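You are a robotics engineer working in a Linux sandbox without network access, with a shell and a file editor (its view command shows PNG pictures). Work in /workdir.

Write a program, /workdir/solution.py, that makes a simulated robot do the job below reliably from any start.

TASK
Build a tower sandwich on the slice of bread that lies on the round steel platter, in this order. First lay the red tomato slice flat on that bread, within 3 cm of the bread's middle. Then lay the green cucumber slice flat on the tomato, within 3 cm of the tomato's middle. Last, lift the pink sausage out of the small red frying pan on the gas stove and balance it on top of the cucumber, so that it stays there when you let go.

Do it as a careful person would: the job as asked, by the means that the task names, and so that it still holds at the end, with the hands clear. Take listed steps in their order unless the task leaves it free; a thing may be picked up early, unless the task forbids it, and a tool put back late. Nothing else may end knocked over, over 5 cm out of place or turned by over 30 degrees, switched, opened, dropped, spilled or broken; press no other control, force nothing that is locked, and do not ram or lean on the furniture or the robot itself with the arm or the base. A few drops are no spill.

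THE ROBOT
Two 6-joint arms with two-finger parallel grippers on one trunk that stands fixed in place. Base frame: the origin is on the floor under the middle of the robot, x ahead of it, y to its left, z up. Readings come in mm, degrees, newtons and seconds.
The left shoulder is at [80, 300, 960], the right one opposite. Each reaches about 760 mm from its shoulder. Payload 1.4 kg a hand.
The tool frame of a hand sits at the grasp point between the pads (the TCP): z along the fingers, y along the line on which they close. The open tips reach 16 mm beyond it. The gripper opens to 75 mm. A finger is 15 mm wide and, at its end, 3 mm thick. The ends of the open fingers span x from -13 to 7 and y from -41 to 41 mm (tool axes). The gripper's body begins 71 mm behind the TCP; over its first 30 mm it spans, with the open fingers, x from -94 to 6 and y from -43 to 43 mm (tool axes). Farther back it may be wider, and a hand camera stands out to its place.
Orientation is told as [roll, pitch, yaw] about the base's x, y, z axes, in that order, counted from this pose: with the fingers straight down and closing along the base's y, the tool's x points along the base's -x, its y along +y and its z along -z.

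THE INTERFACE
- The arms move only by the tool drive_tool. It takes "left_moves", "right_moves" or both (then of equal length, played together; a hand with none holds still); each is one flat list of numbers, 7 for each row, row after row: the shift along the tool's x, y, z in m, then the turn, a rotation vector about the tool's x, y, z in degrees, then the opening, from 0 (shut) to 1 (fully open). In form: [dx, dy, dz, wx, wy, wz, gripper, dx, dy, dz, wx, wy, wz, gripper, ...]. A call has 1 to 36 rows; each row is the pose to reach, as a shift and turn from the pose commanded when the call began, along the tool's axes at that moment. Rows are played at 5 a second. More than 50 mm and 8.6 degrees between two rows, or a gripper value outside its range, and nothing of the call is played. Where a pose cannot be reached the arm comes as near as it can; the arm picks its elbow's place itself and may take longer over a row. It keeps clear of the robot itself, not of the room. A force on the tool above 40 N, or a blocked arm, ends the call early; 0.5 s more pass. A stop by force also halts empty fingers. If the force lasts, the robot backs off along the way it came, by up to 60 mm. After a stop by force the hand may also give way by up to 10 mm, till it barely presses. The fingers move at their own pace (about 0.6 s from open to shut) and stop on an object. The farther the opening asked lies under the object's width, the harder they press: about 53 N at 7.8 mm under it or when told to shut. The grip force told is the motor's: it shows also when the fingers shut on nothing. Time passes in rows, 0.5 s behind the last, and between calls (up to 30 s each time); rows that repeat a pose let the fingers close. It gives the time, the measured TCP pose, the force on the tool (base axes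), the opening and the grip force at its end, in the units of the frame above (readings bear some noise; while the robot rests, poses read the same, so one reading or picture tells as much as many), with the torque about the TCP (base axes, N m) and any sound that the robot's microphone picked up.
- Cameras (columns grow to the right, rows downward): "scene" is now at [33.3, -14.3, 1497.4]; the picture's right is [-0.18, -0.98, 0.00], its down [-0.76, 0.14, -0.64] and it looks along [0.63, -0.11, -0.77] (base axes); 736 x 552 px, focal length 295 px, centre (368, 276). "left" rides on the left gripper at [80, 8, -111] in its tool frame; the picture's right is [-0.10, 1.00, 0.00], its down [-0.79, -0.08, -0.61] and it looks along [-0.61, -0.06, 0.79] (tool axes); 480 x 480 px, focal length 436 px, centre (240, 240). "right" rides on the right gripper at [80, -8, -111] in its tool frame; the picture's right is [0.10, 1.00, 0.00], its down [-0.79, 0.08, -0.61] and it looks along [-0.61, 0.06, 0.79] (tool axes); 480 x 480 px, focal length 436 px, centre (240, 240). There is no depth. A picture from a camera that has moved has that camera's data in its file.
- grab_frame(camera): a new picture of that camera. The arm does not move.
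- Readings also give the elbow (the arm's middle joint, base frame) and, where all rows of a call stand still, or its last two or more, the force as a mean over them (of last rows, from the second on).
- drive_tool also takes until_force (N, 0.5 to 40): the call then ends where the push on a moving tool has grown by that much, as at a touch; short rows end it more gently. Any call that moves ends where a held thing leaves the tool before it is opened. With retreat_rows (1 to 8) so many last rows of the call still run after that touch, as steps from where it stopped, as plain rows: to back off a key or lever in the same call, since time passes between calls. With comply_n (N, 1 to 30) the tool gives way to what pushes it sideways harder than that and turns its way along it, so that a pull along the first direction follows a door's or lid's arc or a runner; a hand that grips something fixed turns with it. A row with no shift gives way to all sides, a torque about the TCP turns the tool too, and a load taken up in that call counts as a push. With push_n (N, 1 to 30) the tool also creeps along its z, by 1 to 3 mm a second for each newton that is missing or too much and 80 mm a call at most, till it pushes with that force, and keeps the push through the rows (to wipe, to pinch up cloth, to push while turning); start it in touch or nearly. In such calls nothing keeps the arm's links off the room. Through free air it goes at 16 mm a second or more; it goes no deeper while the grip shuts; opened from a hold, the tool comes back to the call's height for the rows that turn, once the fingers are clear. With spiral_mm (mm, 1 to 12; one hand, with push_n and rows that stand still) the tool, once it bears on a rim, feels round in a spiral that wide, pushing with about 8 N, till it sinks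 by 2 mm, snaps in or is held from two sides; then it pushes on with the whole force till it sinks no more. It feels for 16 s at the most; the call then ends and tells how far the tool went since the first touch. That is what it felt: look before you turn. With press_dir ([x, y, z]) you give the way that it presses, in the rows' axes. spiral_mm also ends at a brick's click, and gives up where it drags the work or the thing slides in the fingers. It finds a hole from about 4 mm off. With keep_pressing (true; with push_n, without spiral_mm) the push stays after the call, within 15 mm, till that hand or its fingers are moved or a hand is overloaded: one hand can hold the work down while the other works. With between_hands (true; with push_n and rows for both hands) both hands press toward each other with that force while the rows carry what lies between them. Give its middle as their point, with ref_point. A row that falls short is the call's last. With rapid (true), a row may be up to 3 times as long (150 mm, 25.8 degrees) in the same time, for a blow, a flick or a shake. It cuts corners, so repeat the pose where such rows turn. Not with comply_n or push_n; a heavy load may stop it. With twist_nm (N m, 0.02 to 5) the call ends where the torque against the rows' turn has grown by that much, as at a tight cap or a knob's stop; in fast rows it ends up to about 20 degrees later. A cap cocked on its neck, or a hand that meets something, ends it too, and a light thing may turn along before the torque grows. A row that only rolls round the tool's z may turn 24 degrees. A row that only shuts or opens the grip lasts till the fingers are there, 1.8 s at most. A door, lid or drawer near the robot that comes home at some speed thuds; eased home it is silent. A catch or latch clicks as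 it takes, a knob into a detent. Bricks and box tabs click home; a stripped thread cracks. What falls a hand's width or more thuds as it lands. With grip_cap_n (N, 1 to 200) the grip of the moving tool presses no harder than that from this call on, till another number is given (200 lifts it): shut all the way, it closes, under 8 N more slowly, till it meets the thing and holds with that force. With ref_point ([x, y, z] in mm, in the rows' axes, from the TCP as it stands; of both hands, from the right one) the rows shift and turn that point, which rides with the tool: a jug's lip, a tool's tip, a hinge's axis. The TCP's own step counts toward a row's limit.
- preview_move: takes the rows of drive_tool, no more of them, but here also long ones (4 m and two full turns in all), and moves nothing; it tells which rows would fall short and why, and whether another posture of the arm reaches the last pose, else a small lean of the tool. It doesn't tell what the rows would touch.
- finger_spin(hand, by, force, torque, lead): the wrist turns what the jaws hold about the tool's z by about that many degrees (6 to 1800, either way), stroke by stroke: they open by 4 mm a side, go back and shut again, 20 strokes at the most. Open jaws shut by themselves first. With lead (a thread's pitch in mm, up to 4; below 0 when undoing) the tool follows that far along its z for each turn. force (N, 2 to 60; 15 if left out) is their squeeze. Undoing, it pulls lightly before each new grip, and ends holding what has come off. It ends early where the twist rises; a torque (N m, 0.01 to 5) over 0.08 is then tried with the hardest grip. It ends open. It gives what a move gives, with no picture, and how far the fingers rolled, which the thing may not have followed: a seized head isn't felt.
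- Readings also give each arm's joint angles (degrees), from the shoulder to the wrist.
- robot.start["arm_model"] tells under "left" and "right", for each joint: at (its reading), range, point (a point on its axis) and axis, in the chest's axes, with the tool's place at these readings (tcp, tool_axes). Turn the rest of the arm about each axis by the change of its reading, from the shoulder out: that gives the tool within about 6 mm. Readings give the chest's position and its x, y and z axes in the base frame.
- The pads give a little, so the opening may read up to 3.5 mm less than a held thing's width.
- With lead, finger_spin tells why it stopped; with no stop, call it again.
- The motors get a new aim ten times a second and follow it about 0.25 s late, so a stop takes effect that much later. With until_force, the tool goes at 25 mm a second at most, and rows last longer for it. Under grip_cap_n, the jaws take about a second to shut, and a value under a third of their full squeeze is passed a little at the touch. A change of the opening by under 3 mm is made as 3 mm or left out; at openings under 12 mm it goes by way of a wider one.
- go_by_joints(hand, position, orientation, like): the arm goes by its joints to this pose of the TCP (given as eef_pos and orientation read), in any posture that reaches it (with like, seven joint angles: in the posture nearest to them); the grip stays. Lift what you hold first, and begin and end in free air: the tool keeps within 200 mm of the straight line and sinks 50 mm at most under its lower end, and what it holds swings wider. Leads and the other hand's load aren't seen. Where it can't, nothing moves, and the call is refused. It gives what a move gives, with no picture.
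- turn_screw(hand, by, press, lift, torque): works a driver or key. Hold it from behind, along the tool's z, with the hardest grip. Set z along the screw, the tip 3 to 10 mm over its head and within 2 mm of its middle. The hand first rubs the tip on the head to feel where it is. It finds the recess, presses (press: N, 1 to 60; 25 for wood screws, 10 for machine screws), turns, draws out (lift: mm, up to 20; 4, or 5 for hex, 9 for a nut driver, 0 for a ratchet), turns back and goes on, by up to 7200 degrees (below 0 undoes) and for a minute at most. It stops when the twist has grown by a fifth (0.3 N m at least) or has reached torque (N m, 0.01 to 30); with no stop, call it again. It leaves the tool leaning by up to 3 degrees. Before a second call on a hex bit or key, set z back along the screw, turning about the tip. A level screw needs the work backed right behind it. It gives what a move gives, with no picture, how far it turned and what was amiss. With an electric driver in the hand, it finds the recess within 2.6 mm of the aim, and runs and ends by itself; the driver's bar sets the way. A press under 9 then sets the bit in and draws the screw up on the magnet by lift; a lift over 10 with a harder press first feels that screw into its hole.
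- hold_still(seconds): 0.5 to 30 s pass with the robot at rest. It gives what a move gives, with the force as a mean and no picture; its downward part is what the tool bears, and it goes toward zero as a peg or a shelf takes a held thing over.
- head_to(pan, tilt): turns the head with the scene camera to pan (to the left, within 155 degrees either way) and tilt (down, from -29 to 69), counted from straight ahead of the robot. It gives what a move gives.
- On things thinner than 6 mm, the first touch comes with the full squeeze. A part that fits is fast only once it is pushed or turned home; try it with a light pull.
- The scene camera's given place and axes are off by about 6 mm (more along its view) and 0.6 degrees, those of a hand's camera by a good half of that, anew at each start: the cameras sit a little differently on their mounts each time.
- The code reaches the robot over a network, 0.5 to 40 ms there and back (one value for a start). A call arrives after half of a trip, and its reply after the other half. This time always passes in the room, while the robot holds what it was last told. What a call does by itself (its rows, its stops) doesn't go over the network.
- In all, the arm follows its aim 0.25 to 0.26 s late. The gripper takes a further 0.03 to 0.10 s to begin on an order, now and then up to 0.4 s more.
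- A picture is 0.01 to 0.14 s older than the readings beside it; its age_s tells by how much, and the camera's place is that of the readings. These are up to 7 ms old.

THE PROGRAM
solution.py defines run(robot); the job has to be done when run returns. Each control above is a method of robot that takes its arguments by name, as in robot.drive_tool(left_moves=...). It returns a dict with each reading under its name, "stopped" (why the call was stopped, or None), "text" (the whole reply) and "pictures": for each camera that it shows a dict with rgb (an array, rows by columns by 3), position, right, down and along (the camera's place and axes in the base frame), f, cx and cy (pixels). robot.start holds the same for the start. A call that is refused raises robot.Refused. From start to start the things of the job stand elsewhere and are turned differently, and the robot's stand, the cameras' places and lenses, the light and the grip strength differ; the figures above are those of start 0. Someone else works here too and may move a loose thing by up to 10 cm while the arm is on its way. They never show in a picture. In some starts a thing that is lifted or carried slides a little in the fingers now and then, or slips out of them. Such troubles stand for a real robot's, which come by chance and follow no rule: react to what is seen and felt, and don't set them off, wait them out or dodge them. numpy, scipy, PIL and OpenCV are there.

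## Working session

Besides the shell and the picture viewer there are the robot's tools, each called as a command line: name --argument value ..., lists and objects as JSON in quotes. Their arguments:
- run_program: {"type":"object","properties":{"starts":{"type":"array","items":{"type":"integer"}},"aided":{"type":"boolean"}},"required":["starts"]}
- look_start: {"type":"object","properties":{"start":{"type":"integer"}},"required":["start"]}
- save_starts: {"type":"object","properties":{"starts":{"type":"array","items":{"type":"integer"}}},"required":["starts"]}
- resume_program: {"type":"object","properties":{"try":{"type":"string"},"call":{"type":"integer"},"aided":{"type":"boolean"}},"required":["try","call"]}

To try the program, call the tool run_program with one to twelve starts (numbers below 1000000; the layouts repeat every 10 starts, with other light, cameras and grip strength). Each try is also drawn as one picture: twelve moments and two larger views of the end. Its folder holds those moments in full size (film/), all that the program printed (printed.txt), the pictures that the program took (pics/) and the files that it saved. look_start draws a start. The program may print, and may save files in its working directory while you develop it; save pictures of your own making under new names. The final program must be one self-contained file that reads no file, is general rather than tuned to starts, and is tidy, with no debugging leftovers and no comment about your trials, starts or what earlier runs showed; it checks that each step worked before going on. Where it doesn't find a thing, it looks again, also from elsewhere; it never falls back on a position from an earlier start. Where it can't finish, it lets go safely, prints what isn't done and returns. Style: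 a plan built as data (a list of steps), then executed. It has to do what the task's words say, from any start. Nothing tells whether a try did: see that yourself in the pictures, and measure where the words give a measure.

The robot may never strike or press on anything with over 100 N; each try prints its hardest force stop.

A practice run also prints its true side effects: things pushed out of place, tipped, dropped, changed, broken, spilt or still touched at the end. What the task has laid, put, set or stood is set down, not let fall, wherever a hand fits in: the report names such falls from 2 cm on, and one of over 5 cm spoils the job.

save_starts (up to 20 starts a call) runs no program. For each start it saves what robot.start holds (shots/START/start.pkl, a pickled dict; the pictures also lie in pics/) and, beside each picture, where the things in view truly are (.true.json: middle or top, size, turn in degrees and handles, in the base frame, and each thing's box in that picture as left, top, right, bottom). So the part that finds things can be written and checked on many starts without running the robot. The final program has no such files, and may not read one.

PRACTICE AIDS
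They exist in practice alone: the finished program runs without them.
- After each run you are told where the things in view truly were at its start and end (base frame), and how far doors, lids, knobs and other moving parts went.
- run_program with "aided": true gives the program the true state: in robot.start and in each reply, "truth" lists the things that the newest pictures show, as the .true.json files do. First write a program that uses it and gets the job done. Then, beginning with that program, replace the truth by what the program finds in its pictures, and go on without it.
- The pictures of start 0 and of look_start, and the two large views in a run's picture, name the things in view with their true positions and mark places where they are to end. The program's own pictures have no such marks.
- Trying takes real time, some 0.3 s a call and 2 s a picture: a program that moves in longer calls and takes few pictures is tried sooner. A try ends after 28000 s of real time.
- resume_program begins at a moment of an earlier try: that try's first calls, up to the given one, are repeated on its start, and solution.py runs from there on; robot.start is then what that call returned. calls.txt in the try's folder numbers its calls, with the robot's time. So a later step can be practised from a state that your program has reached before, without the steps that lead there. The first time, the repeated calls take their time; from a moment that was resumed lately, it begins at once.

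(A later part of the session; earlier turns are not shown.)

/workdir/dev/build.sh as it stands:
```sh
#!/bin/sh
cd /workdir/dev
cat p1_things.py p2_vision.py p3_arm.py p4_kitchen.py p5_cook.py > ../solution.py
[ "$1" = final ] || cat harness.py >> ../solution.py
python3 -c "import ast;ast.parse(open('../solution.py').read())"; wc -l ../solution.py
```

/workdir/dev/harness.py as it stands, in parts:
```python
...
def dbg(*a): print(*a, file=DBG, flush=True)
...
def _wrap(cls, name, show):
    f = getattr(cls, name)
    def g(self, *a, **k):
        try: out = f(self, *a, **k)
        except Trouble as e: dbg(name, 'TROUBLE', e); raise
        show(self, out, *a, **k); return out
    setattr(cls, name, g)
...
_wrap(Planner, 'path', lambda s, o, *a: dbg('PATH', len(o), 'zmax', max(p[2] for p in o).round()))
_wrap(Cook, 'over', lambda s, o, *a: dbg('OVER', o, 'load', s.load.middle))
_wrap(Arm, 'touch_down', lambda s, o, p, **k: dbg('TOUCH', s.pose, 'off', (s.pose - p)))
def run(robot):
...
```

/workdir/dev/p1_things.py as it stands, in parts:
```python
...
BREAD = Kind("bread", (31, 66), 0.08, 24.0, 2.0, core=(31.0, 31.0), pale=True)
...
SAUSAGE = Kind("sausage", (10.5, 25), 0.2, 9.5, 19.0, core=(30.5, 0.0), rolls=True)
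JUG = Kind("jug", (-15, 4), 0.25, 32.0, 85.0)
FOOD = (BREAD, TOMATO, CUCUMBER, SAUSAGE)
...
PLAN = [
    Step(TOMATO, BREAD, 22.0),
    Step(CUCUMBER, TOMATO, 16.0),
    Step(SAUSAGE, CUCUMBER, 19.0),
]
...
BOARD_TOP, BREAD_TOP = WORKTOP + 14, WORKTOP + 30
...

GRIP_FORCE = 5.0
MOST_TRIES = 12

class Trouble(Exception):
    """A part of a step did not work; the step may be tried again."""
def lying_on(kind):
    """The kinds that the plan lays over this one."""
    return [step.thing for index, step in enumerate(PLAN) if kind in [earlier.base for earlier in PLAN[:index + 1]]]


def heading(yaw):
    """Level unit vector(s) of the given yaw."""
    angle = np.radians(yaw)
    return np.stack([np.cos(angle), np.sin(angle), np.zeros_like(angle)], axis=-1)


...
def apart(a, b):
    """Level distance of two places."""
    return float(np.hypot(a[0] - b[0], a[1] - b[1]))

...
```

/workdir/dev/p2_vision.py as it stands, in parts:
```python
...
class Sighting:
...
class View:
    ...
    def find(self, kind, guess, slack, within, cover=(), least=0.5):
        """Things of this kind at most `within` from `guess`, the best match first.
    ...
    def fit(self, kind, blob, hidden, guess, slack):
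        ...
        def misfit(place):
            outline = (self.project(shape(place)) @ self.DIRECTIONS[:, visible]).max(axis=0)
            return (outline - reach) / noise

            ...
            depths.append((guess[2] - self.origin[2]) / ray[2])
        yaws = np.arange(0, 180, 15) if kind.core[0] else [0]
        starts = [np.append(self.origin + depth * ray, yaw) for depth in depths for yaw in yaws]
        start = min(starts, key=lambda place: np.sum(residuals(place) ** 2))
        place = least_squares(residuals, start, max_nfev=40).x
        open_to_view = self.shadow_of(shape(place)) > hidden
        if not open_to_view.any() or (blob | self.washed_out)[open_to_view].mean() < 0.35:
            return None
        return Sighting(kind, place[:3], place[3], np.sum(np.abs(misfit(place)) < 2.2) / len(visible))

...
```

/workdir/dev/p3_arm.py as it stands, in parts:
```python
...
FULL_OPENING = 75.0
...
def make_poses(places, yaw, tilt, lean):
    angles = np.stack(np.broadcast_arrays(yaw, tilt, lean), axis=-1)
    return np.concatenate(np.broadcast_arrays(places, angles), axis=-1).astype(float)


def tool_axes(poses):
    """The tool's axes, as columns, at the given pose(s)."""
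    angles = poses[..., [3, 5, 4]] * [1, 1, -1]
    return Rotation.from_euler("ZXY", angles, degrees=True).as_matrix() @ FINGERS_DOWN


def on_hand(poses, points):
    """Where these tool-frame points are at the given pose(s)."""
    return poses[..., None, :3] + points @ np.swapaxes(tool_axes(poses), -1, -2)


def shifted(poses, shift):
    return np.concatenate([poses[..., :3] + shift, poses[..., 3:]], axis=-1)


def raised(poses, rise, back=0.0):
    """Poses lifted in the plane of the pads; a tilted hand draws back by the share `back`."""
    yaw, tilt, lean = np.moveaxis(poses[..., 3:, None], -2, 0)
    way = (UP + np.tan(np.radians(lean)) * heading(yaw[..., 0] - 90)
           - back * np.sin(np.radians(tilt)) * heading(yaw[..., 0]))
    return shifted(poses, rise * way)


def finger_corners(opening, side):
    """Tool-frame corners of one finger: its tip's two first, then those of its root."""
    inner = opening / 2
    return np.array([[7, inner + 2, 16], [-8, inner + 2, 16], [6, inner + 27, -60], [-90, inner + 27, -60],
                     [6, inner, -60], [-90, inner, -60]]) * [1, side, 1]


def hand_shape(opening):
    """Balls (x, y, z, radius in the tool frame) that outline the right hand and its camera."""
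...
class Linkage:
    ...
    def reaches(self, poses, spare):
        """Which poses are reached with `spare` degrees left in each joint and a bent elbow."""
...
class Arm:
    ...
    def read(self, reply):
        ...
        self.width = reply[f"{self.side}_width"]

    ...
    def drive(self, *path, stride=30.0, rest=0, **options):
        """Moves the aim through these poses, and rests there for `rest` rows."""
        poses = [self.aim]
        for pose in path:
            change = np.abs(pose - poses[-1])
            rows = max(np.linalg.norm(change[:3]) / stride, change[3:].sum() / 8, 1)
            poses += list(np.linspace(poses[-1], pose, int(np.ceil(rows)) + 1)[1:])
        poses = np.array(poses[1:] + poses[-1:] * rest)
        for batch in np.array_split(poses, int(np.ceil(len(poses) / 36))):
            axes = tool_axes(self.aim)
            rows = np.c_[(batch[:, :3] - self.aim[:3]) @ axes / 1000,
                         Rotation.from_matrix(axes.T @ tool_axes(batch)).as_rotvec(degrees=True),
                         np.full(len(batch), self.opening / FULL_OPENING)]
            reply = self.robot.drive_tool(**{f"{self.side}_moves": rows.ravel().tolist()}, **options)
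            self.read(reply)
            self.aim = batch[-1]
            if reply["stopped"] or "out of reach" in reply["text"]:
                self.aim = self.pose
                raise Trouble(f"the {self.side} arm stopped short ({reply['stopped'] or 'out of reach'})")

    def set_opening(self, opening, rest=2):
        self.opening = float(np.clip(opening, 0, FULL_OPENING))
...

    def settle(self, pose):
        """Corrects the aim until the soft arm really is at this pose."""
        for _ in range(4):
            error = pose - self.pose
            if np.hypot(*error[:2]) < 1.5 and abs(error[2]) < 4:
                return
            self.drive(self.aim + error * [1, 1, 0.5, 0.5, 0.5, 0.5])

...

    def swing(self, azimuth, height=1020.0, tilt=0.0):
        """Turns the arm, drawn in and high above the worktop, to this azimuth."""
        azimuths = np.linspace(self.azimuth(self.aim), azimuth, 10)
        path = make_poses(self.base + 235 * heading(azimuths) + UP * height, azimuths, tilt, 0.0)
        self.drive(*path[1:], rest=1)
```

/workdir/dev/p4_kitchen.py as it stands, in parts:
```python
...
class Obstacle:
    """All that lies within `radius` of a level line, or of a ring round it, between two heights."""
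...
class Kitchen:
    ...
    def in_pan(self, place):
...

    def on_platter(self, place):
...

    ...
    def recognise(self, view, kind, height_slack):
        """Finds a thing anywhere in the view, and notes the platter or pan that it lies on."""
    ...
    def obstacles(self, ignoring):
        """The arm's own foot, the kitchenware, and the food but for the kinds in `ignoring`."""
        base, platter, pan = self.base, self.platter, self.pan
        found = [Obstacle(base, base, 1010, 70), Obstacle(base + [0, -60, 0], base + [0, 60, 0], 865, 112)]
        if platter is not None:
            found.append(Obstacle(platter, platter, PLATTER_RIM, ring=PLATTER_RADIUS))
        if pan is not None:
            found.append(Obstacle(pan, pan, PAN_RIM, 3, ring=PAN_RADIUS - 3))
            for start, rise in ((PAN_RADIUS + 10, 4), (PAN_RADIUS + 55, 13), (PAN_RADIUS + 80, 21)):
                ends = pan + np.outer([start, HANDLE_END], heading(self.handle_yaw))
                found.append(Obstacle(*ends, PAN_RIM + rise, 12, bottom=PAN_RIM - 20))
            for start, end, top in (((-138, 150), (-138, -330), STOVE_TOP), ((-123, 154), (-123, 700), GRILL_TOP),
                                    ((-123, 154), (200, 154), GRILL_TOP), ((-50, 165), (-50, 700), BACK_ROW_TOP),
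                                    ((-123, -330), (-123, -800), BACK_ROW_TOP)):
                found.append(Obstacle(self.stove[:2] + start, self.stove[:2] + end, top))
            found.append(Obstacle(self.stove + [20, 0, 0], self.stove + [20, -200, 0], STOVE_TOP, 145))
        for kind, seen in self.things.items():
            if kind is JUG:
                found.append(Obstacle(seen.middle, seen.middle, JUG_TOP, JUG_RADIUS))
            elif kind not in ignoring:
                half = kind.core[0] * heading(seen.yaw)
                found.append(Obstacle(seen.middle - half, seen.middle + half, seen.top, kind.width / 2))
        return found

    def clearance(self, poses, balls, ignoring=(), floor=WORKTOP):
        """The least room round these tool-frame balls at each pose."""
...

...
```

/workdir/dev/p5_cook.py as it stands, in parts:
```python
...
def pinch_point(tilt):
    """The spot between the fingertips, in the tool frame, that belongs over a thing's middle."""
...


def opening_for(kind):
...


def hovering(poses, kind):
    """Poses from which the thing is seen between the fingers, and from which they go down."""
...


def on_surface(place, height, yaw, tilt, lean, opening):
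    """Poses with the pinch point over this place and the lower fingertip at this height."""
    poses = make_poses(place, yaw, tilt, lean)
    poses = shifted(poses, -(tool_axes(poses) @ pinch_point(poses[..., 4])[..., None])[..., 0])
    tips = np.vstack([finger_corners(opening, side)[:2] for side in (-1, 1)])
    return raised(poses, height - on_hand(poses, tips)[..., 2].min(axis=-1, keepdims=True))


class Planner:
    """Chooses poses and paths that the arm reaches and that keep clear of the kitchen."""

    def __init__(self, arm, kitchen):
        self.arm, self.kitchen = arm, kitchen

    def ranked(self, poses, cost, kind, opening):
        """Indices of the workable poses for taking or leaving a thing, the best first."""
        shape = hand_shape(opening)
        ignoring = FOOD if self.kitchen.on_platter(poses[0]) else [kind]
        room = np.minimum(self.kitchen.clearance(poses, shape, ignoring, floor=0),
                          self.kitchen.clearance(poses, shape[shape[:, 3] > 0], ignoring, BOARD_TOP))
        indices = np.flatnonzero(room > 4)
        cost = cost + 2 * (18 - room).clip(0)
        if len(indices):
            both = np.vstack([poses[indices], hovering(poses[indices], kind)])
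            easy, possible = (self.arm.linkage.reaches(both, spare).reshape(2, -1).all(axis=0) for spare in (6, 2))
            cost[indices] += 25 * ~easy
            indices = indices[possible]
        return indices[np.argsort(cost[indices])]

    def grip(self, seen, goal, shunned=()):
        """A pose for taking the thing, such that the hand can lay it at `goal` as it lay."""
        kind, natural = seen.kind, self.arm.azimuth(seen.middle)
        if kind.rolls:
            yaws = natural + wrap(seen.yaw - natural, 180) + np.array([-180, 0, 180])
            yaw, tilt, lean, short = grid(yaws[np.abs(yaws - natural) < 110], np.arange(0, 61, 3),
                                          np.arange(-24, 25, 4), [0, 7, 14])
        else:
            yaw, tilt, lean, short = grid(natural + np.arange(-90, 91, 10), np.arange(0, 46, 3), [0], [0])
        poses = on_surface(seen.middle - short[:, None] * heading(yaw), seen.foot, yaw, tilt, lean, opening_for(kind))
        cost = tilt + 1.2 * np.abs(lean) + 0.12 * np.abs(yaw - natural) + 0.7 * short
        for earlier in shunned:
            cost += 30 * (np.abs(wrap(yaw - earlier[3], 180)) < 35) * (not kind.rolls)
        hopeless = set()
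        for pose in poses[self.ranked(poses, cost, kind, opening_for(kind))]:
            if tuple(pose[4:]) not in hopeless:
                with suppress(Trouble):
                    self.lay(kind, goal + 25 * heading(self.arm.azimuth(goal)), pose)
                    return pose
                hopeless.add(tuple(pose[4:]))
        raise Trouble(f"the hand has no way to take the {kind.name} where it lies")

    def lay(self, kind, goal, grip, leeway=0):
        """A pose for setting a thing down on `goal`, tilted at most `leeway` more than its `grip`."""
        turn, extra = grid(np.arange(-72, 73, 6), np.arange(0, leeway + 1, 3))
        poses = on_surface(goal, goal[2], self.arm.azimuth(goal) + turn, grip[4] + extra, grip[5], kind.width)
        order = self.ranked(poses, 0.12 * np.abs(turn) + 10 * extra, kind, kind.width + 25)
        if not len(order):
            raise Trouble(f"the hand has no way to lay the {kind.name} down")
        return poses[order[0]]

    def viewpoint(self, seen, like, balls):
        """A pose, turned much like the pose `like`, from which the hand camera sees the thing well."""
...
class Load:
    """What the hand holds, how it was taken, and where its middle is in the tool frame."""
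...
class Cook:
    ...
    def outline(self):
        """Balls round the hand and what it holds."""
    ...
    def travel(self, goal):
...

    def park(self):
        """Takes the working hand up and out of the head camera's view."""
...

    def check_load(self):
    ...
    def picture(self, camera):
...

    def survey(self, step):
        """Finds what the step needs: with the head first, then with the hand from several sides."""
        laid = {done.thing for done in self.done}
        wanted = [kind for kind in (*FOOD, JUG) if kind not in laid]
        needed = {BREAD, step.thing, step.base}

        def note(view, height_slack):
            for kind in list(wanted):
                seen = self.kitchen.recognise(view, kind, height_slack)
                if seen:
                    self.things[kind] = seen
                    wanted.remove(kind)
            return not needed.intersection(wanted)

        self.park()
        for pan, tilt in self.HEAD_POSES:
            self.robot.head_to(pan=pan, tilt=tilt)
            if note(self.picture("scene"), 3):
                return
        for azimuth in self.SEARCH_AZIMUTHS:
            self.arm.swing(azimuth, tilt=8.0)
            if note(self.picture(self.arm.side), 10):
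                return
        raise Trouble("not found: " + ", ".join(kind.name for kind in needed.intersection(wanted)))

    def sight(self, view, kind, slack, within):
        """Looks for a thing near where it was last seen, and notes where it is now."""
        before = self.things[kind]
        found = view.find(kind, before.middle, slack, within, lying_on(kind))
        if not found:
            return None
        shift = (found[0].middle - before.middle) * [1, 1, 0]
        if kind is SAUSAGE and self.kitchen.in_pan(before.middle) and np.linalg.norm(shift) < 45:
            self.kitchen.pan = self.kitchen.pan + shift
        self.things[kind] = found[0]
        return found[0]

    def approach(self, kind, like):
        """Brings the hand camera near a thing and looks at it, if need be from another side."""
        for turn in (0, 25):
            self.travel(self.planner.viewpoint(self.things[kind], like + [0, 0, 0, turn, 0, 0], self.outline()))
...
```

View /workdir/view/a.png

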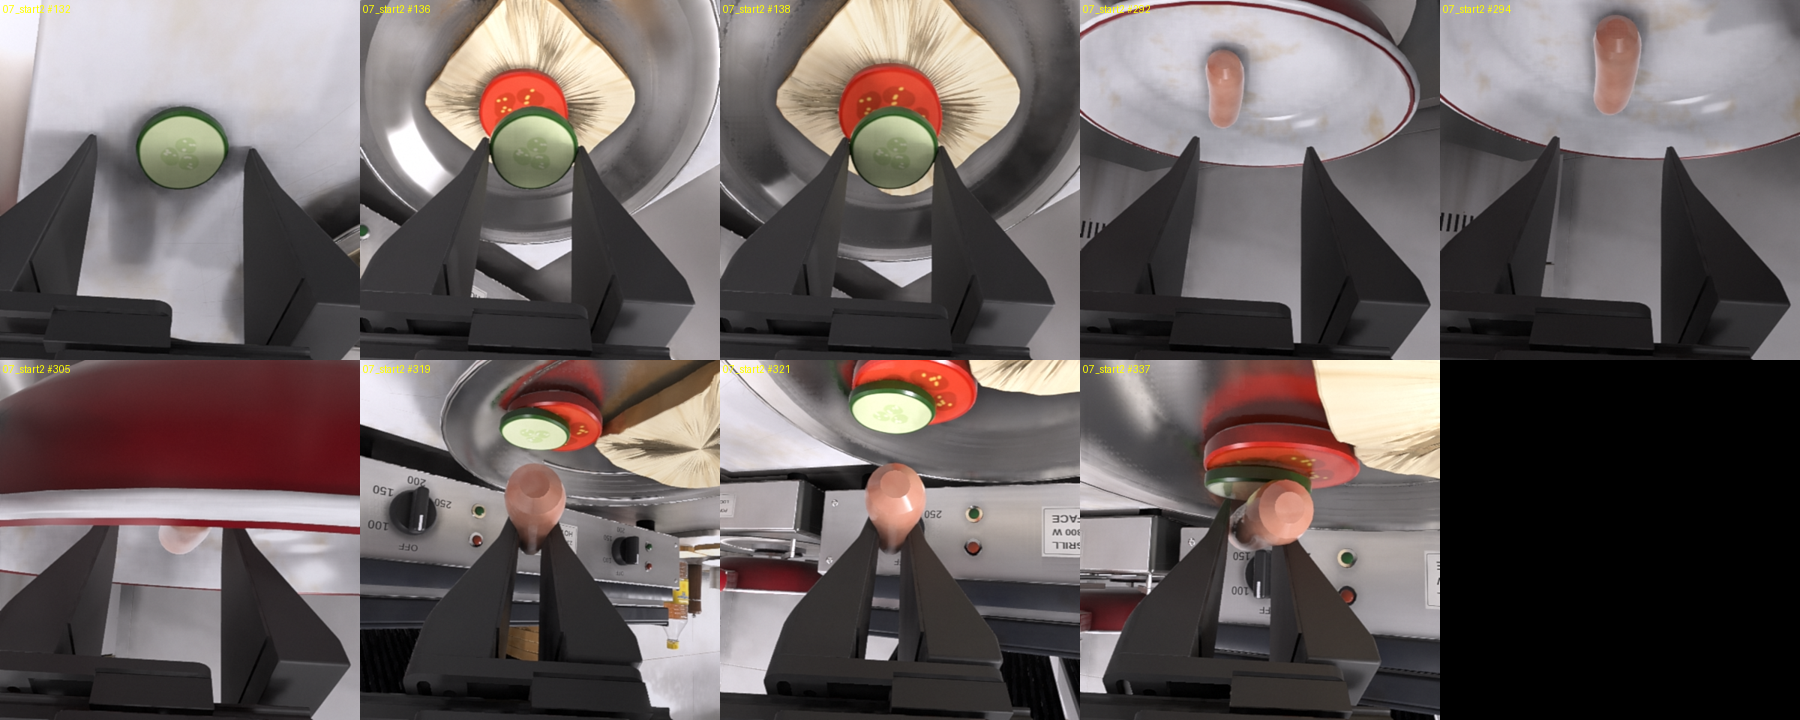

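```bash
cd /workdir/dev; python3 - <<'E'
s=open('p3_arm.py').read()
a=s.index('    def settle'); b=s.index('    def swing')
s=s[:a]+'''    def descend(self, pose, lowest, has_met):
        """Lowers the hand toward this pose in small steps, down to the height `lowest`.

        It ends sooner where `has_met` says so of the lags, which are how far the hand stayed above
        its aim after each step. Returns how much of the last lag is due to a touch.
        """
        self.drive(self.aim + raised(pose, 16) - self.pose)
        lags = []
        while self.pose[2] > lowest + 0.7 and len(lags) < 30:
            drift = raised(pose, self.pose[2] - pose[2]) - self.pose
            steering = 0.6 if self.pose[2] > pose[2] + 5 else 0.2
            step = np.clip(self.pose[2] - lowest, 1.5, 3.0)
            self.drive(raised(self.aim + steering * drift * [1, 1, 0, 0, 0, 0], -step))
            lags.append(self.pose[2] - self.aim[2])
            if len(lags) > 2 and has_met(lags):
                return lags[-1] - min(lags[-4:])
        return 0.0

    def touch_down(self, pose):
        """Sets the fingertips on a hard surface near this pose; returns the lag that presses them."""
        press = self.descend(pose, pose[2] - 22, lambda lags: lags[-1] - lags[-3] > 4.7)
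        if not press:
            raise Trouble("the fingers met nothing where they should have touched down")
        return press

    def ease_down(self, pose):
        """Lowers the hand to this pose over soft food, and no farther than to a first light touch."""
        return self.descend(pose, pose[2], lambda lags: lags[-1] - min(lags[-4:]) > 4.5)

    def ease_off(self, press):
        if press:
            self.drive(raised(self.aim, press + 1))

'''+s[b:]
s=s.replace('''            if reply["stopped"] or "out of reach" in reply["text"]:
                self.aim = self.pose
                raise Trouble(f"the {self.side} arm stopped short ({reply['stopped'] or 'out of reach'})")
''','''            if reply["stopped"] or "out of reach" in reply["text"]:
                self.aim = self.pose
            if reply["stopped"]:
                raise Trouble(reply["stopped"].split(";")[0])
''')
open('p3_arm.py','w').write(s)

s=open('p2_vision.py').read()
s=s.replace("np.sum(np.abs(misfit(place)) < 2.2) / len(visible))","matching / max(visible.sum(), 0.65 * len(visible)))")
s=s.replace("        return Sighting(kind, place[:3]","        matching = np.sum(np.abs(misfit(place)) < 2.2)\n        return Sighting(kind, place[:3]")
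open('p2_vision.py','w').write(s)

s=open('p1_things.py').read()
s=s.replace('''def heading(yaw)''','''def stack_height(kind):
    """Height of the top of this kind in the finished sandwich."""
    return BREAD_TOP + sum(layer.height for layer in FOOD[1:FOOD.index(kind) + 1])


def heading(yaw)''')
s=s.replace("GRIP_FORCE = 5.0\n","GRIP_FORCE = 4.5\nRELEASE_GAP = 2.0\n")
open('p1_things.py','w').write(s)

s=open('p4_kitchen.py').read()
s=s.replace('''                half = kind.core[0] * heading(seen.yaw)
                found.append(Obstacle(seen.middle - half, seen.middle + half, seen.top, kind.width / 2))''','''                half = (kind.core[0] - kind.core[1]) * heading(seen.yaw)
                radius = kind.radius + 1.2 * kind.core[1]
                found.append(Obstacle(seen.middle - half, seen.middle + half, seen.top, radius))''')
open('p4_kitchen.py','w').write(s)

s=open('p5_cook.py').read()
a=s.index('    def ranked'); b=s.index('    def grip(')
s=s[:a]+'''    def ranked(self, poses, cost, kind, opening, foot):
        """Indices of the workable poses for a thing that rests at the height `foot`, the best first."""
        kitchen, shape = self.kitchen, hand_shape(opening)
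        room = np.minimum(kitchen.clearance(poses, shape, FOOD, floor=0),
                          kitchen.clearance(poses, shape[shape[:, 3] > 0], FOOD, floor=BOARD_TOP))
        indices = np.flatnonzero(room > 4)
        beneath = [other for other, seen in kitchen.things.items() if other is kind or seen.top < foot + 5]
        cost = cost + 2 * (18 - np.minimum(room, kitchen.clearance(poses, shape, beneath, floor=0))).clip(0)
        if len(indices):
            both = np.vstack([poses[indices], hovering(poses[indices], kind)])
            easy, possible = (self.arm.linkage.reaches(both, spare).reshape(2, -1).all(axis=0) for spare in (6, 2))
            cost[indices] += 25 * ~easy
            indices = indices[possible]
        return indices[np.argsort(cost[indices])]

'''+s[b:]
s=s.replace("self.ranked(poses, cost, kind, opening_for(kind))","self.ranked(poses, cost, kind, opening_for(kind), seen.foot)")
s=s.replace("order = self.ranked(poses, 0.12 * np.abs(turn) + 10 * extra, kind, kind.width + 25)","order = self.ranked(poses, 0.4 * np.abs(turn) + 10 * extra, kind, kind.width + 20, goal[2])")
a=s.index('    def survey(')
s=s[:a]+'''    def survey(self, step):
        """Finds what the step needs: with the head first, then with the hand from several sides."""
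        wanted = [kind for kind in (*FOOD, JUG) if not (self.is_stacked(kind) and kind in self.things)]
        needed = {BREAD, step.thing, step.base}

        def note(view, height_slack):
            for kind in list(wanted):
                seen = self.kitchen.recognise(view, kind, height_slack)
                if seen:
                    self.things[kind] = seen
                    wanted.remove(kind)
            return not needed.intersection(wanted)

        self.park()
        for pan, tilt in self.HEAD_POSES:
            self.robot.head_to(pan=pan, tilt=tilt)
            if note(self.picture("scene"), 3):
                return
        for azimuth in self.SEARCH_AZIMUTHS:
            self.arm.swing(azimuth, tilt=8.0)
            if note(self.picture(self.arm.side), 10):
                return
        raise Trouble("not found: " + ", ".join(kind.name for kind in needed.intersection(wanted)))

    def is_stacked(self, kind):
        return kind is BREAD or any(step.thing is kind for step in self.done)

    def sight(self, view, kind, slack, within):
        """Looks for a thing near where it was last seen, and notes where it is now."""
        guess = self.things[kind].middle.copy()
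        if self.is_stacked(kind):
            guess[2] = stack_height(kind) - kind.height / 2
        found = view.find(kind, guess, slack, within, lying_on(kind))
        if not found:
            return None
        shift = (found[0].middle - guess) * [1, 1, 0]
        if kind is SAUSAGE and self.kitchen.in_pan(guess) and np.linalg.norm(shift) < 45:
            self.kitchen.pan = self.kitchen.pan + shift
        self.things[kind] = found[0]
        return found[0]

    def approach(self, target, like, needed):
        """Brings the hand camera near `target`, from one side or another, till it sees the needed kinds."""
        for turn in (0, 25):
            self.travel(self.planner.viewpoint(self.things[target], like + [0, 0, 0, turn, 0, 0], self.outline()))
            view = self.picture(self.arm.side)
            missing = [kind for kind in needed if not self.sight(view, kind, (60, 7), 130)]
            if not missing:
                return view
        self.kitchen.misses += [self.things.pop(kind) for kind in missing]
        self.done -= {step for step in PLAN if step.thing in missing}
        raise Trouble(f"the {missing[0].name} is not where it was seen")

    # ---- taking and laying

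    def pick_up(self, kind, goal):
        arm = self.arm
        arm.set_opening(opening_for(kind), rest=0)
        self.approach(kind, self.planner.grip(self.things[kind], goal, self.failed_grips), [kind])
        planned = self.things[kind]
        grip = self.planner.grip(planned, goal, self.failed_grips)
        self.failed_grips.append(grip)
        self.travel(hovering(grip, kind))
        seen = self.sight(self.picture(arm.side), kind, (8, 6), 25)
        if not seen:
            raise Trouble(f"the {kind.name} is no longer under the hand")
        grip = shifted(grip, seen.middle - planned.middle)
        press = arm.ease_down(grip) if self.kitchen.on_platter(grip) else arm.touch_down(grip)
        if kind.rolls:
            arm.set_opening(kind.width + 8)
        arm.ease_off(press)
        arm.set_opening(0, rest=6)
        if not kind.width - 11 < arm.width < kind.width + 5:
            raise Trouble(f"the fingers did not close on the {kind.name}")
        middle = np.append(seen.middle[:2], lowest_tip(arm.pose, arm.width) + kind.height / 2)
        self.load = Load(kind, arm.pose, (middle - arm.pose[:3]) @ tool_axes(arm.pose) * [1, 0, 1], arm.width)
        del self.things[kind]
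        self.failed_grips.clear()
        self.lift(kind)
        self.check_load()

    def lift(self, kind):
        """Rises from a surface to where the hand may travel."""
        low = self.arm.aim
        self.arm.drive(raised(low, 22), raised(hovering(low, kind), 6), stride=10, rest=1)

    def release_pose(self, base, like):
        """The pose, turned like this one, that has the load just above the middle of `base`."""
        place = self.things[base].middle - tool_axes(like) @ self.load.middle
        pose = np.append(place, like[3:])
        pose[2] += stack_height(base) + RELEASE_GAP - lowest_tip(pose, self.load.width)
        return pose

    def lay_on(self, base):
        arm, load = self.arm, self.load
        self.approach(base, self.planner.lay(load.kind, self.top_of(base), load.grip, leeway=6), [base])
        pose = self.planner.lay(load.kind, self.top_of(base), load.grip, leeway=6)
        self.travel(hovering(self.release_pose(base, pose), load.kind))
        view = self.picture(arm.side)
        self.sight(view, base, (8, 5), 25)
        held = view.find(load.kind, on_hand(arm.pose, load.middle[None])[0], (12, 3), 30)
        if held:
            load.middle = (held[0].middle - arm.pose[:3]) @ tool_axes(arm.pose)
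        self.set_down(self.release_pose(base, pose))

    def set_down(self, pose):
        """Lowers the load to this pose, lets go and rises."""
        arm, load = self.arm, self.load
        arm.ease_off(arm.ease_down(pose))
        self.check_load()
        self.things[load.kind] = Sighting(load.kind, on_hand(arm.pose, load.middle[None])[0], arm.pose[3])
        self.load = None
        arm.set_opening(load.kind.width + 18)
        self.lift(load.kind)

    def inspect(self, step, yaw):
        """Whether the step's thing is seen to lie on its base; earlier steps are checked again."""
        self.arm.set_opening(FULL_OPENING, rest=0)
        view = self.approach(BREAD, make_poses(np.zeros(3), yaw, 5.0, 0.0), [step.thing, step.base])
        upper, lower = self.things[step.thing], self.things[step.base]
        for earlier in PLAN[PLAN.index(step)::-1]:
            if earlier is not step:
                upper, lower = lower, self.sight(view, earlier.base, (30, 5), 70)
            if upper and lower:
                lies_right = apart(upper.middle, lower.middle) <= earlier.tolerance
                (self.done.add if lies_right else self.done.discard)(earlier)
        return step in self.done

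    def top_of(self, kind):
        return np.append(self.things[kind].middle[:2], stack_height(kind))

    def carry_out(self, step):
        self.survey(step)
        goal = self.top_of(step.base)
        if apart(self.things[step.thing].middle, goal) < 45 and self.inspect(step, self.arm.azimuth(goal)):
            return
        self.pick_up(step.thing, goal)
        self.lay_on(step.base)
        if not self.inspect(step, self.arm.pose[3]):
            raise Trouble(f"the {step.thing.name} is not in its place on the {step.base.name}")

    def let_go(self):
        """Puts back what the hand still holds, and lifts the open hand off whatever it touches."""
        arm, load = self.arm, self.load
        with suppress(Trouble, self.robot.Refused):
            arm.drive(arm.aim, rest=2)
            self.check_load()
            if load:
                self.travel(hovering(load.grip, load.kind))
                self.set_down(raised(load.grip, RELEASE_GAP))
                return
        self.load = None
        with suppress(Trouble, self.robot.Refused):
            arm.set_opening(max(arm.opening, arm.width + 18))
            if self.kitchen.clearance(arm.pose[None], self.outline(), floor=BOARD_TOP)[0] < 15 or self.kitchen.in_pan(arm.pose):
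                arm.drive(raised(arm.aim, 30, back=0.45), stride=10)


def run(robot):
    cook = Cook(robot)
    cook.idle_arm.swing(cook.PARKED_AZIMUTH - 20)
    for _ in range(MOST_TRIES):
        step = next((step for step in PLAN if step not in cook.done), None)
        if step is None:
            break
        try:
            cook.carry_out(step)
            print(f"The {step.thing.name} lies on the {step.base.name}.")
        except (Trouble, robot.Refused) as trouble:
            print(f"Trouble with the {step.thing.name}: {trouble}.")
            cook.let_go()
    with suppress(Trouble, robot.Refused):
        cook.park()
    for step in PLAN:
        if step not in cook.done:
            print(f"Not done: the {step.thing.name} does not lie on the {step.base.name}.")
'''
a=s.index('def on_surface'); b=s.index('class Planner')
s=s[:a]+'''def lowest_tip(poses, opening):
    """Height of the lowest corner of the fingertips."""
    tips = np.vstack([finger_corners(opening, side)[:2] for side in (-1, 1)])
    return on_hand(poses, tips)[..., 2].min(axis=-1)


def on_surface(place, height, yaw, tilt, lean, opening):
    """Poses with the pinch point over this place and the lower fingertip at this height."""
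    poses = make_poses(place, yaw, tilt, lean)
    poses = shifted(poses, -(tool_axes(poses) @ pinch_point(poses[:, 4])[..., None])[..., 0])
    return raised(poses, height - lowest_tip(poses, opening)[:, None])


'''+s[b:]
open('p5_cook.py','w').write(s)

s=open('harness.py').read()
s=s.replace("_wrap(Cook, 'over', lambda s, o, *a: dbg('OVER', o, 'load', s.load.middle))","_wrap(Cook, 'release_pose', lambda s, o, *a: dbg('OVER', o, 'load', s.load.middle))")
s=s.replace("_wrap(Arm, 'touch_down', lambda s, o, p, **k: dbg('TOUCH', s.pose, 'off', (s.pose - p)))","""def _down(s, o, p, *a):
    s.robot.grab_frame(camera='right')
    dbg('DOWN', s.pose, 'off', (s.pose - p), f'press {o:.1f} tip {lowest_tip(s.pose, s.width):.1f} w {s.width}', {k.name[:3]: v.tolist() for k, v in TRUTH.items() if apart(v, s.pose) < 70})
_wrap(Arm, 'descend', _down)
_wrap(Cook, 'inspect', lambda s, o, st, *a: dbg('INSPECT', st.thing.name, o, {k.name[:3]: v.tolist() for k, v in TRUTH.items() if apart(v, TRUTH.get(BREAD, v)) < 130}))""")
open('harness.py','w').write(s)
E
./build.sh
cat > res.py <<'E'
# compact results of a run number, from the logs
import sys,glob,pickle,re,numpy as np
def show(d,verbose):
    L=pickle.load(open(d+'/log.pkl','rb')); T={}
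    for r in L:
        if r.get('call','grab_frame')!='grab_frame': continue
        for t in r.get('truth') or []:
            if 'bread' in t['name'] and (t['centre'][2]>900 or t['centre'][1]>200): continue
            T[t['name'].split()[-1]]=np.array(t['centre'])
    P=[l.strip() for l in open(d+'/printed.txt') if not l.startswith('The ')]
    try: e=' '.join(f"{a[:3]}{(T[a]-T[b]).astype(int).tolist()}" for a,b in(('tomato','bread'),('cucumber','tomato'),('sausage','cucumber')))
    except KeyError: e='?'
    print(d.split('/')[-1],f"t{max(r.get('t',0) for r in L):.0f}",e,*[p[:110] for p in P],sep=' | ')
    if verbose:
        for l in open(d+'/debug.txt'):
            if re.match(verbose,l): print('   ',re.sub(r'\s+',' ',l.strip()).replace('.0,',',').replace('.0]',']')[:190])
for d in sorted(glob.glob(f'/workdir/runs/{sys.argv[1]}*'),key=lambda d:int(d.split('start')[-1])): show(d,sys.argv[2] if len(sys.argv)>2 else None)
E
```

```text
996 ../solution.py
```

run_program --starts '[2,0,7]' --aided true

```text
start 2: the program ran to its end; ended at 423 s after 240 calls; force stops 0; side effects: cucumber doesn't lie flat; picture: runs/008_start2/film.png
truly, at the start (base frame, mm): slice of tomato middle [363.0, -488.0, 804.0], turned 42.0 degrees; slice of bread middle [368.0, -27.0, 824.0]; slice of cucumber middle [320.0, -220.0, 817.0], turned 180.0 degrees; sausage middle [638.0, -348.0, 903.0]; chopping board middle [363.0, -88.0, 807.0], turned 180.0 degrees; right press dial middle [511.0, -115.0, 864.0], turned to 0.0 degrees (shut 0.0, open 240.0); left press dial middle [511.0, 150.0, 864.0], turned to 0.0 degrees (shut 0.0, open 240.0); steel platter middle [368.0, -25.0, 825.0], turned 180.0 degrees; red frying pan middle [551.0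, -320.0, 920.0], turned 174.0 degrees; drip tray middle [529.0, 46.0, 915.0], turned 180.0 degrees; slice of bread middle [618.0, 113.0, 1004.0]; slice of bread middle [619.0, 114.0, 991.0]; slice of bread middle [619.0, 113.0, 979.0]; slice of bread middle [619.0, 113.0, 966.0]; cartridge lever middle [505.0, -507.0, 828.0], slid to 30.0 (shut 0.0, open 30.0); slice of bread middle [562.0, 537.0, 810.0]
truly, at the end (base frame, mm): slice of tomato middle [370.0, -3.0, 834.0], turned 111.0 degrees; slice of bread middle [371.0, -5.0, 824.0]; slice of cucumber middle [427.0, 26.0, 832.0], turned -170.0 degrees; sausage middle [386.0, -19.0, 847.0]; jug lid middle [352.0, -680.0, 980.0], turned 180.0 degrees; drink jug middle [352.0, -680.0, 883.0], turned 180.0 degrees; right counter drawer middle [404.0, 647.0, 676.0], slid to 0.0 (shut 0.0, open 380.0)
truly, parts that move: right press dial turns from 0 (shut) to 240 (open) degrees: 0 at the start, 0 to 0 on the way, 0 at the end; left press dial turns from 0 (shut) to 240 (open) degrees: 0 at the start, 0 to 0 on the way, 0 at the end; cartridge lever slides from 0 (shut) to 30 (open) mm: 30 at the start, 30 to 30 on the way, 30 at the end; stove knob turns from 0 (shut) to 150 (open) degrees: 0 at the start, 0 to 0 on the way, 0 at the end; right counter drawer slides from 0 (shut) to 380 (open) mm: 0 at the start, 0 to 0 on the way, 0 at the end; right press lid turns from 0 (shut) to 42 (open) degrees: 20.5 at the start, 20.5 to 20.5 on the way, 20.5 at the end; cartridge cover turns from 0 (shut) to 92 (open) degrees: -0 at the start, -0 to -0 on the way, -0 at the end; griddle dial turns from 0 (shut) to 240 (open) degrees: 0 at the start, 0 to 0 on the way, 0 at the end
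The tomato slice lies on the bread.
The cucumber slice lies on the tomato slice.
Trouble with the sausage: the sausage is not in its place on the cucumber slice.
Trouble with the cucumber slice: the fingers did not close on the cucumber slice.
Trouble with the cucumber slice: the cucumber slice is no longer under the hand.
Trouble with the cucumber slice: the cucumber slice is not where it was seen.
Trouble with the cucumber slice: the cucumber slice is not where it was seen.
Trouble with the cucumber slice: the cucumber slice is not where it was seen.
Trouble with the cucumber slice: the hand has no way to take the cucumber slice where it lies.
Trouble with the cucumber slice: the hand has no way to take the cucumber slice where it lies.
Trouble with the cucumber slice: the hand has no way to take the cucumber slice where it lies.
Trouble with the cucumber slice: the hand has no way to take the cucumber slice where it lies.
Not done: the cucumber slice does not lie on the tomato slice.
Not done: the sausage does not lie on the cucumber slice.

start 0: the program ran to its end; ended at 205 s after 154 calls; force stops 0; side effects: none; picture: runs/008_start0/film.png
truly, at the start (base frame, mm): slice of tomato middle [410.0, -439.0, 804.0], turned 165.0 degrees; slice of bread middle [468.0, -27.0, 824.0]; slice of cucumber middle [420.0, -220.0, 817.0], turned 180.0 degrees; chopping board middle [463.0, -88.0, 807.0], turned 180.0 degrees; steel platter middle [468.0, -25.0, 825.0], turned 180.0 degrees; right press dial middle [611.0, -115.0, 864.0], turned to 0.0 degrees (shut 0.0, open 240.0); left press dial middle [611.0, 150.0, 864.0], turned to 0.0 degrees (shut 0.0, open 240.0); drip tray middle [629.0, 46.0, 915.0], turned 180.0 degrees
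truly, at the end (base frame, mm): slice of tomato middle [471.0, -30.0, 835.0], turned -140.0 degrees; slice of bread middle [468.0, -27.0, 824.0]; slice of cucumber middle [471.0, -32.0, 842.0], turned 151.0 degrees; sausage middle [738.0, -348.0, 903.0]; jug lid middle [452.0, -680.0, 980.0], turned 180.0 degrees; drink jug middle [452.0, -680.0, 883.0], turned 180.0 degrees
truly, parts that move: right press dial turns from 0 (shut) to 240 (open) degrees: 0 at the start, 0 to 0 on the way, 0 at the end; left press dial turns from 0 (shut) to 240 (open) degrees: 0 at the start, 0 to 0 on the way, 0 at the end; cartridge lever slides from 0 (shut) to 30 (open) mm: 30 at the start, 30 to 30 on the way, 30 at the end; stove knob turns from 0 (shut) to 150 (open) degrees: 0 at the start, 0 to 0 on the way, 0 at the end; cartridge cover turns from 0 (shut) to 92 (open) degrees: -0 at the start, -0 to -0 on the way, -0 at the end; griddle dial turns from 0 (shut) to 240 (open) degrees: 0 at the start, 0 to 0 on the way, 0 at the end; right press lid turns from 0 (shut) to 42 (open) degrees: 20.5 at the start, 20.5 to 20.5 on the way, 20.5 at the end; left press lid turns from 0 (shut) to 42 (open) degrees: 17.5 at the start, 17.5 to 17.5 on the way, 17.5 at the end
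The tomato slice lies on the bread.
The cucumber slice lies on the tomato slice.
Trouble with the sausage: the hand has no way to take the sausage where it lies.
Trouble with the sausage: the hand has no way to take the sausage where it lies.
Trouble with the sausage: the hand has no way to take the sausage where it lies.
Trouble with the sausage: the hand has no way to take the sausage where it lies.
Trouble with the sausage: the hand has no way to take the sausage where it lies.
Trouble with the sausage: the hand has no way to take the sausage where it lies.
Trouble with the sausage: the hand has no way to take the sausage where it lies.
Trouble with the sausage: the hand has no way to take the sausage where it lies.
Trouble with the sausage: the hand has no way to take the sausage where it lies.
Trouble with the sausage: the hand has no way to take the sausage where it lies.
Not done: the sausage does not lie on the cucumber slice.

start 7: the program ran to its end; ended at 371 s after 181 calls; force stops 0; side effects: none; picture: runs/008_start7/film.png
truly, at the start (base frame, mm): slice of tomato middle [473.0, -439.0, 804.0], turned 19.0 degrees; slice of bread middle [418.0, 23.0, 824.0]; slice of cucumber middle [370.0, -170.0, 817.0], turned 180.0 degrees; sausage middle [688.0, -298.0, 903.0]; steel platter middle [418.0, 25.0, 825.0], turned 180.0 degrees; chopping board middle [413.0, -38.0, 807.0], turned 180.0 degrees; drip tray middle [579.0, 96.0, 915.0], turned 180.0 degrees; right press dial middle [561.0, -65.0, 864.0], turned to 0.0 degrees (shut 0.0, open 240.0); left press dial middle [561.0, 200.0, 864.0], turned to 0.0 degrees (shut 0.0, open 240.0); red frying pan middle [601.0, -270.0, 920.0], turned 174.0 degrees; slice of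 bread middle [668.0, 163.0, 1004.0]; cartridge lever middle [555.0, -457.0, 828.0], slid to 30.0 (shut 0.0, open 30.0)
truly, at the end (base frame, mm): slice of tomato middle [423.0, 26.0, 834.0], turned 65.0 degrees; slice of bread middle [388.0, 46.0, 826.0]; slice of cucumber middle [370.0, -170.0, 817.0], turned 180.0 degrees; sausage middle [688.0, -298.0, 903.0]; jug lid middle [402.0, -630.0, 980.0], turned 180.0 degrees; drink jug middle [402.0, -630.0, 883.0], turned 180.0 degrees
truly, parts that move: right press dial turns from 0 (shut) to 240 (open) degrees: 0 at the start, 0 to 0 on the way, 0 at the end; left press dial turns from 0 (shut) to 240 (open) degrees: 0 at the start, 0 to 0 on the way, 0 at the end; cartridge lever slides from 0 (shut) to 30 (open) mm: 30 at the start, 30 to 30 on the way, 30 at the end; stove knob turns from 0 (shut) to 150 (open) degrees: 0 at the start, 0 to 0 on the way, 0 at the end; cartridge cover turns from 0 (shut) to 92 (open) degrees: -0 at the start, -0 to -0 on the way, -0 at the end; griddle dial turns from 0 (shut) to 240 (open) degrees: 0 at the start, 0 to 0 on the way, 0 at the end; right press lid turns from 0 (shut) to 42 (open) degrees: 20.5 at the start, 20.5 to 20.5 on the way, 20.5 at the end; left press lid turns from 0 (shut) to 42 (open) degrees: 17.5 at the start, 17.5 to 17.5 on the way, 17.5 at the end
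Trouble with the tomato slice: the tomato slice is not in its place on the bread.
Trouble with the tomato slice: the tomato slice is not where it was seen.
Trouble with the tomato slice: the tomato slice is not where it was seen.
Trouble with the tomato slice: the tomato slice is not where it was seen.
Trouble with the tomato slice: the tomato slice is not where it was seen.
Trouble with the tomato slice: the tomato slice is not where it was seen.
Trouble with the tomato slice: the tomato slice is not where it was seen.
Trouble with the tomato slice: the tomato slice is not where it was seen.
Trouble with the tomato slice: the tomato slice is not where it was seen.
Trouble with the tomato slice: the tomato slice is not where it was seen.
Trouble with the tomato slice: the tomato slice is not where it was seen.
Trouble with the tomato slice: the tomato slice is no longer under the hand.
Not done: the tomato slice does not lie on the bread.
Not done: the cucumber slice does not lie on the tomato slice.
Not done: the sausage does not lie on the cucumber slice.
```

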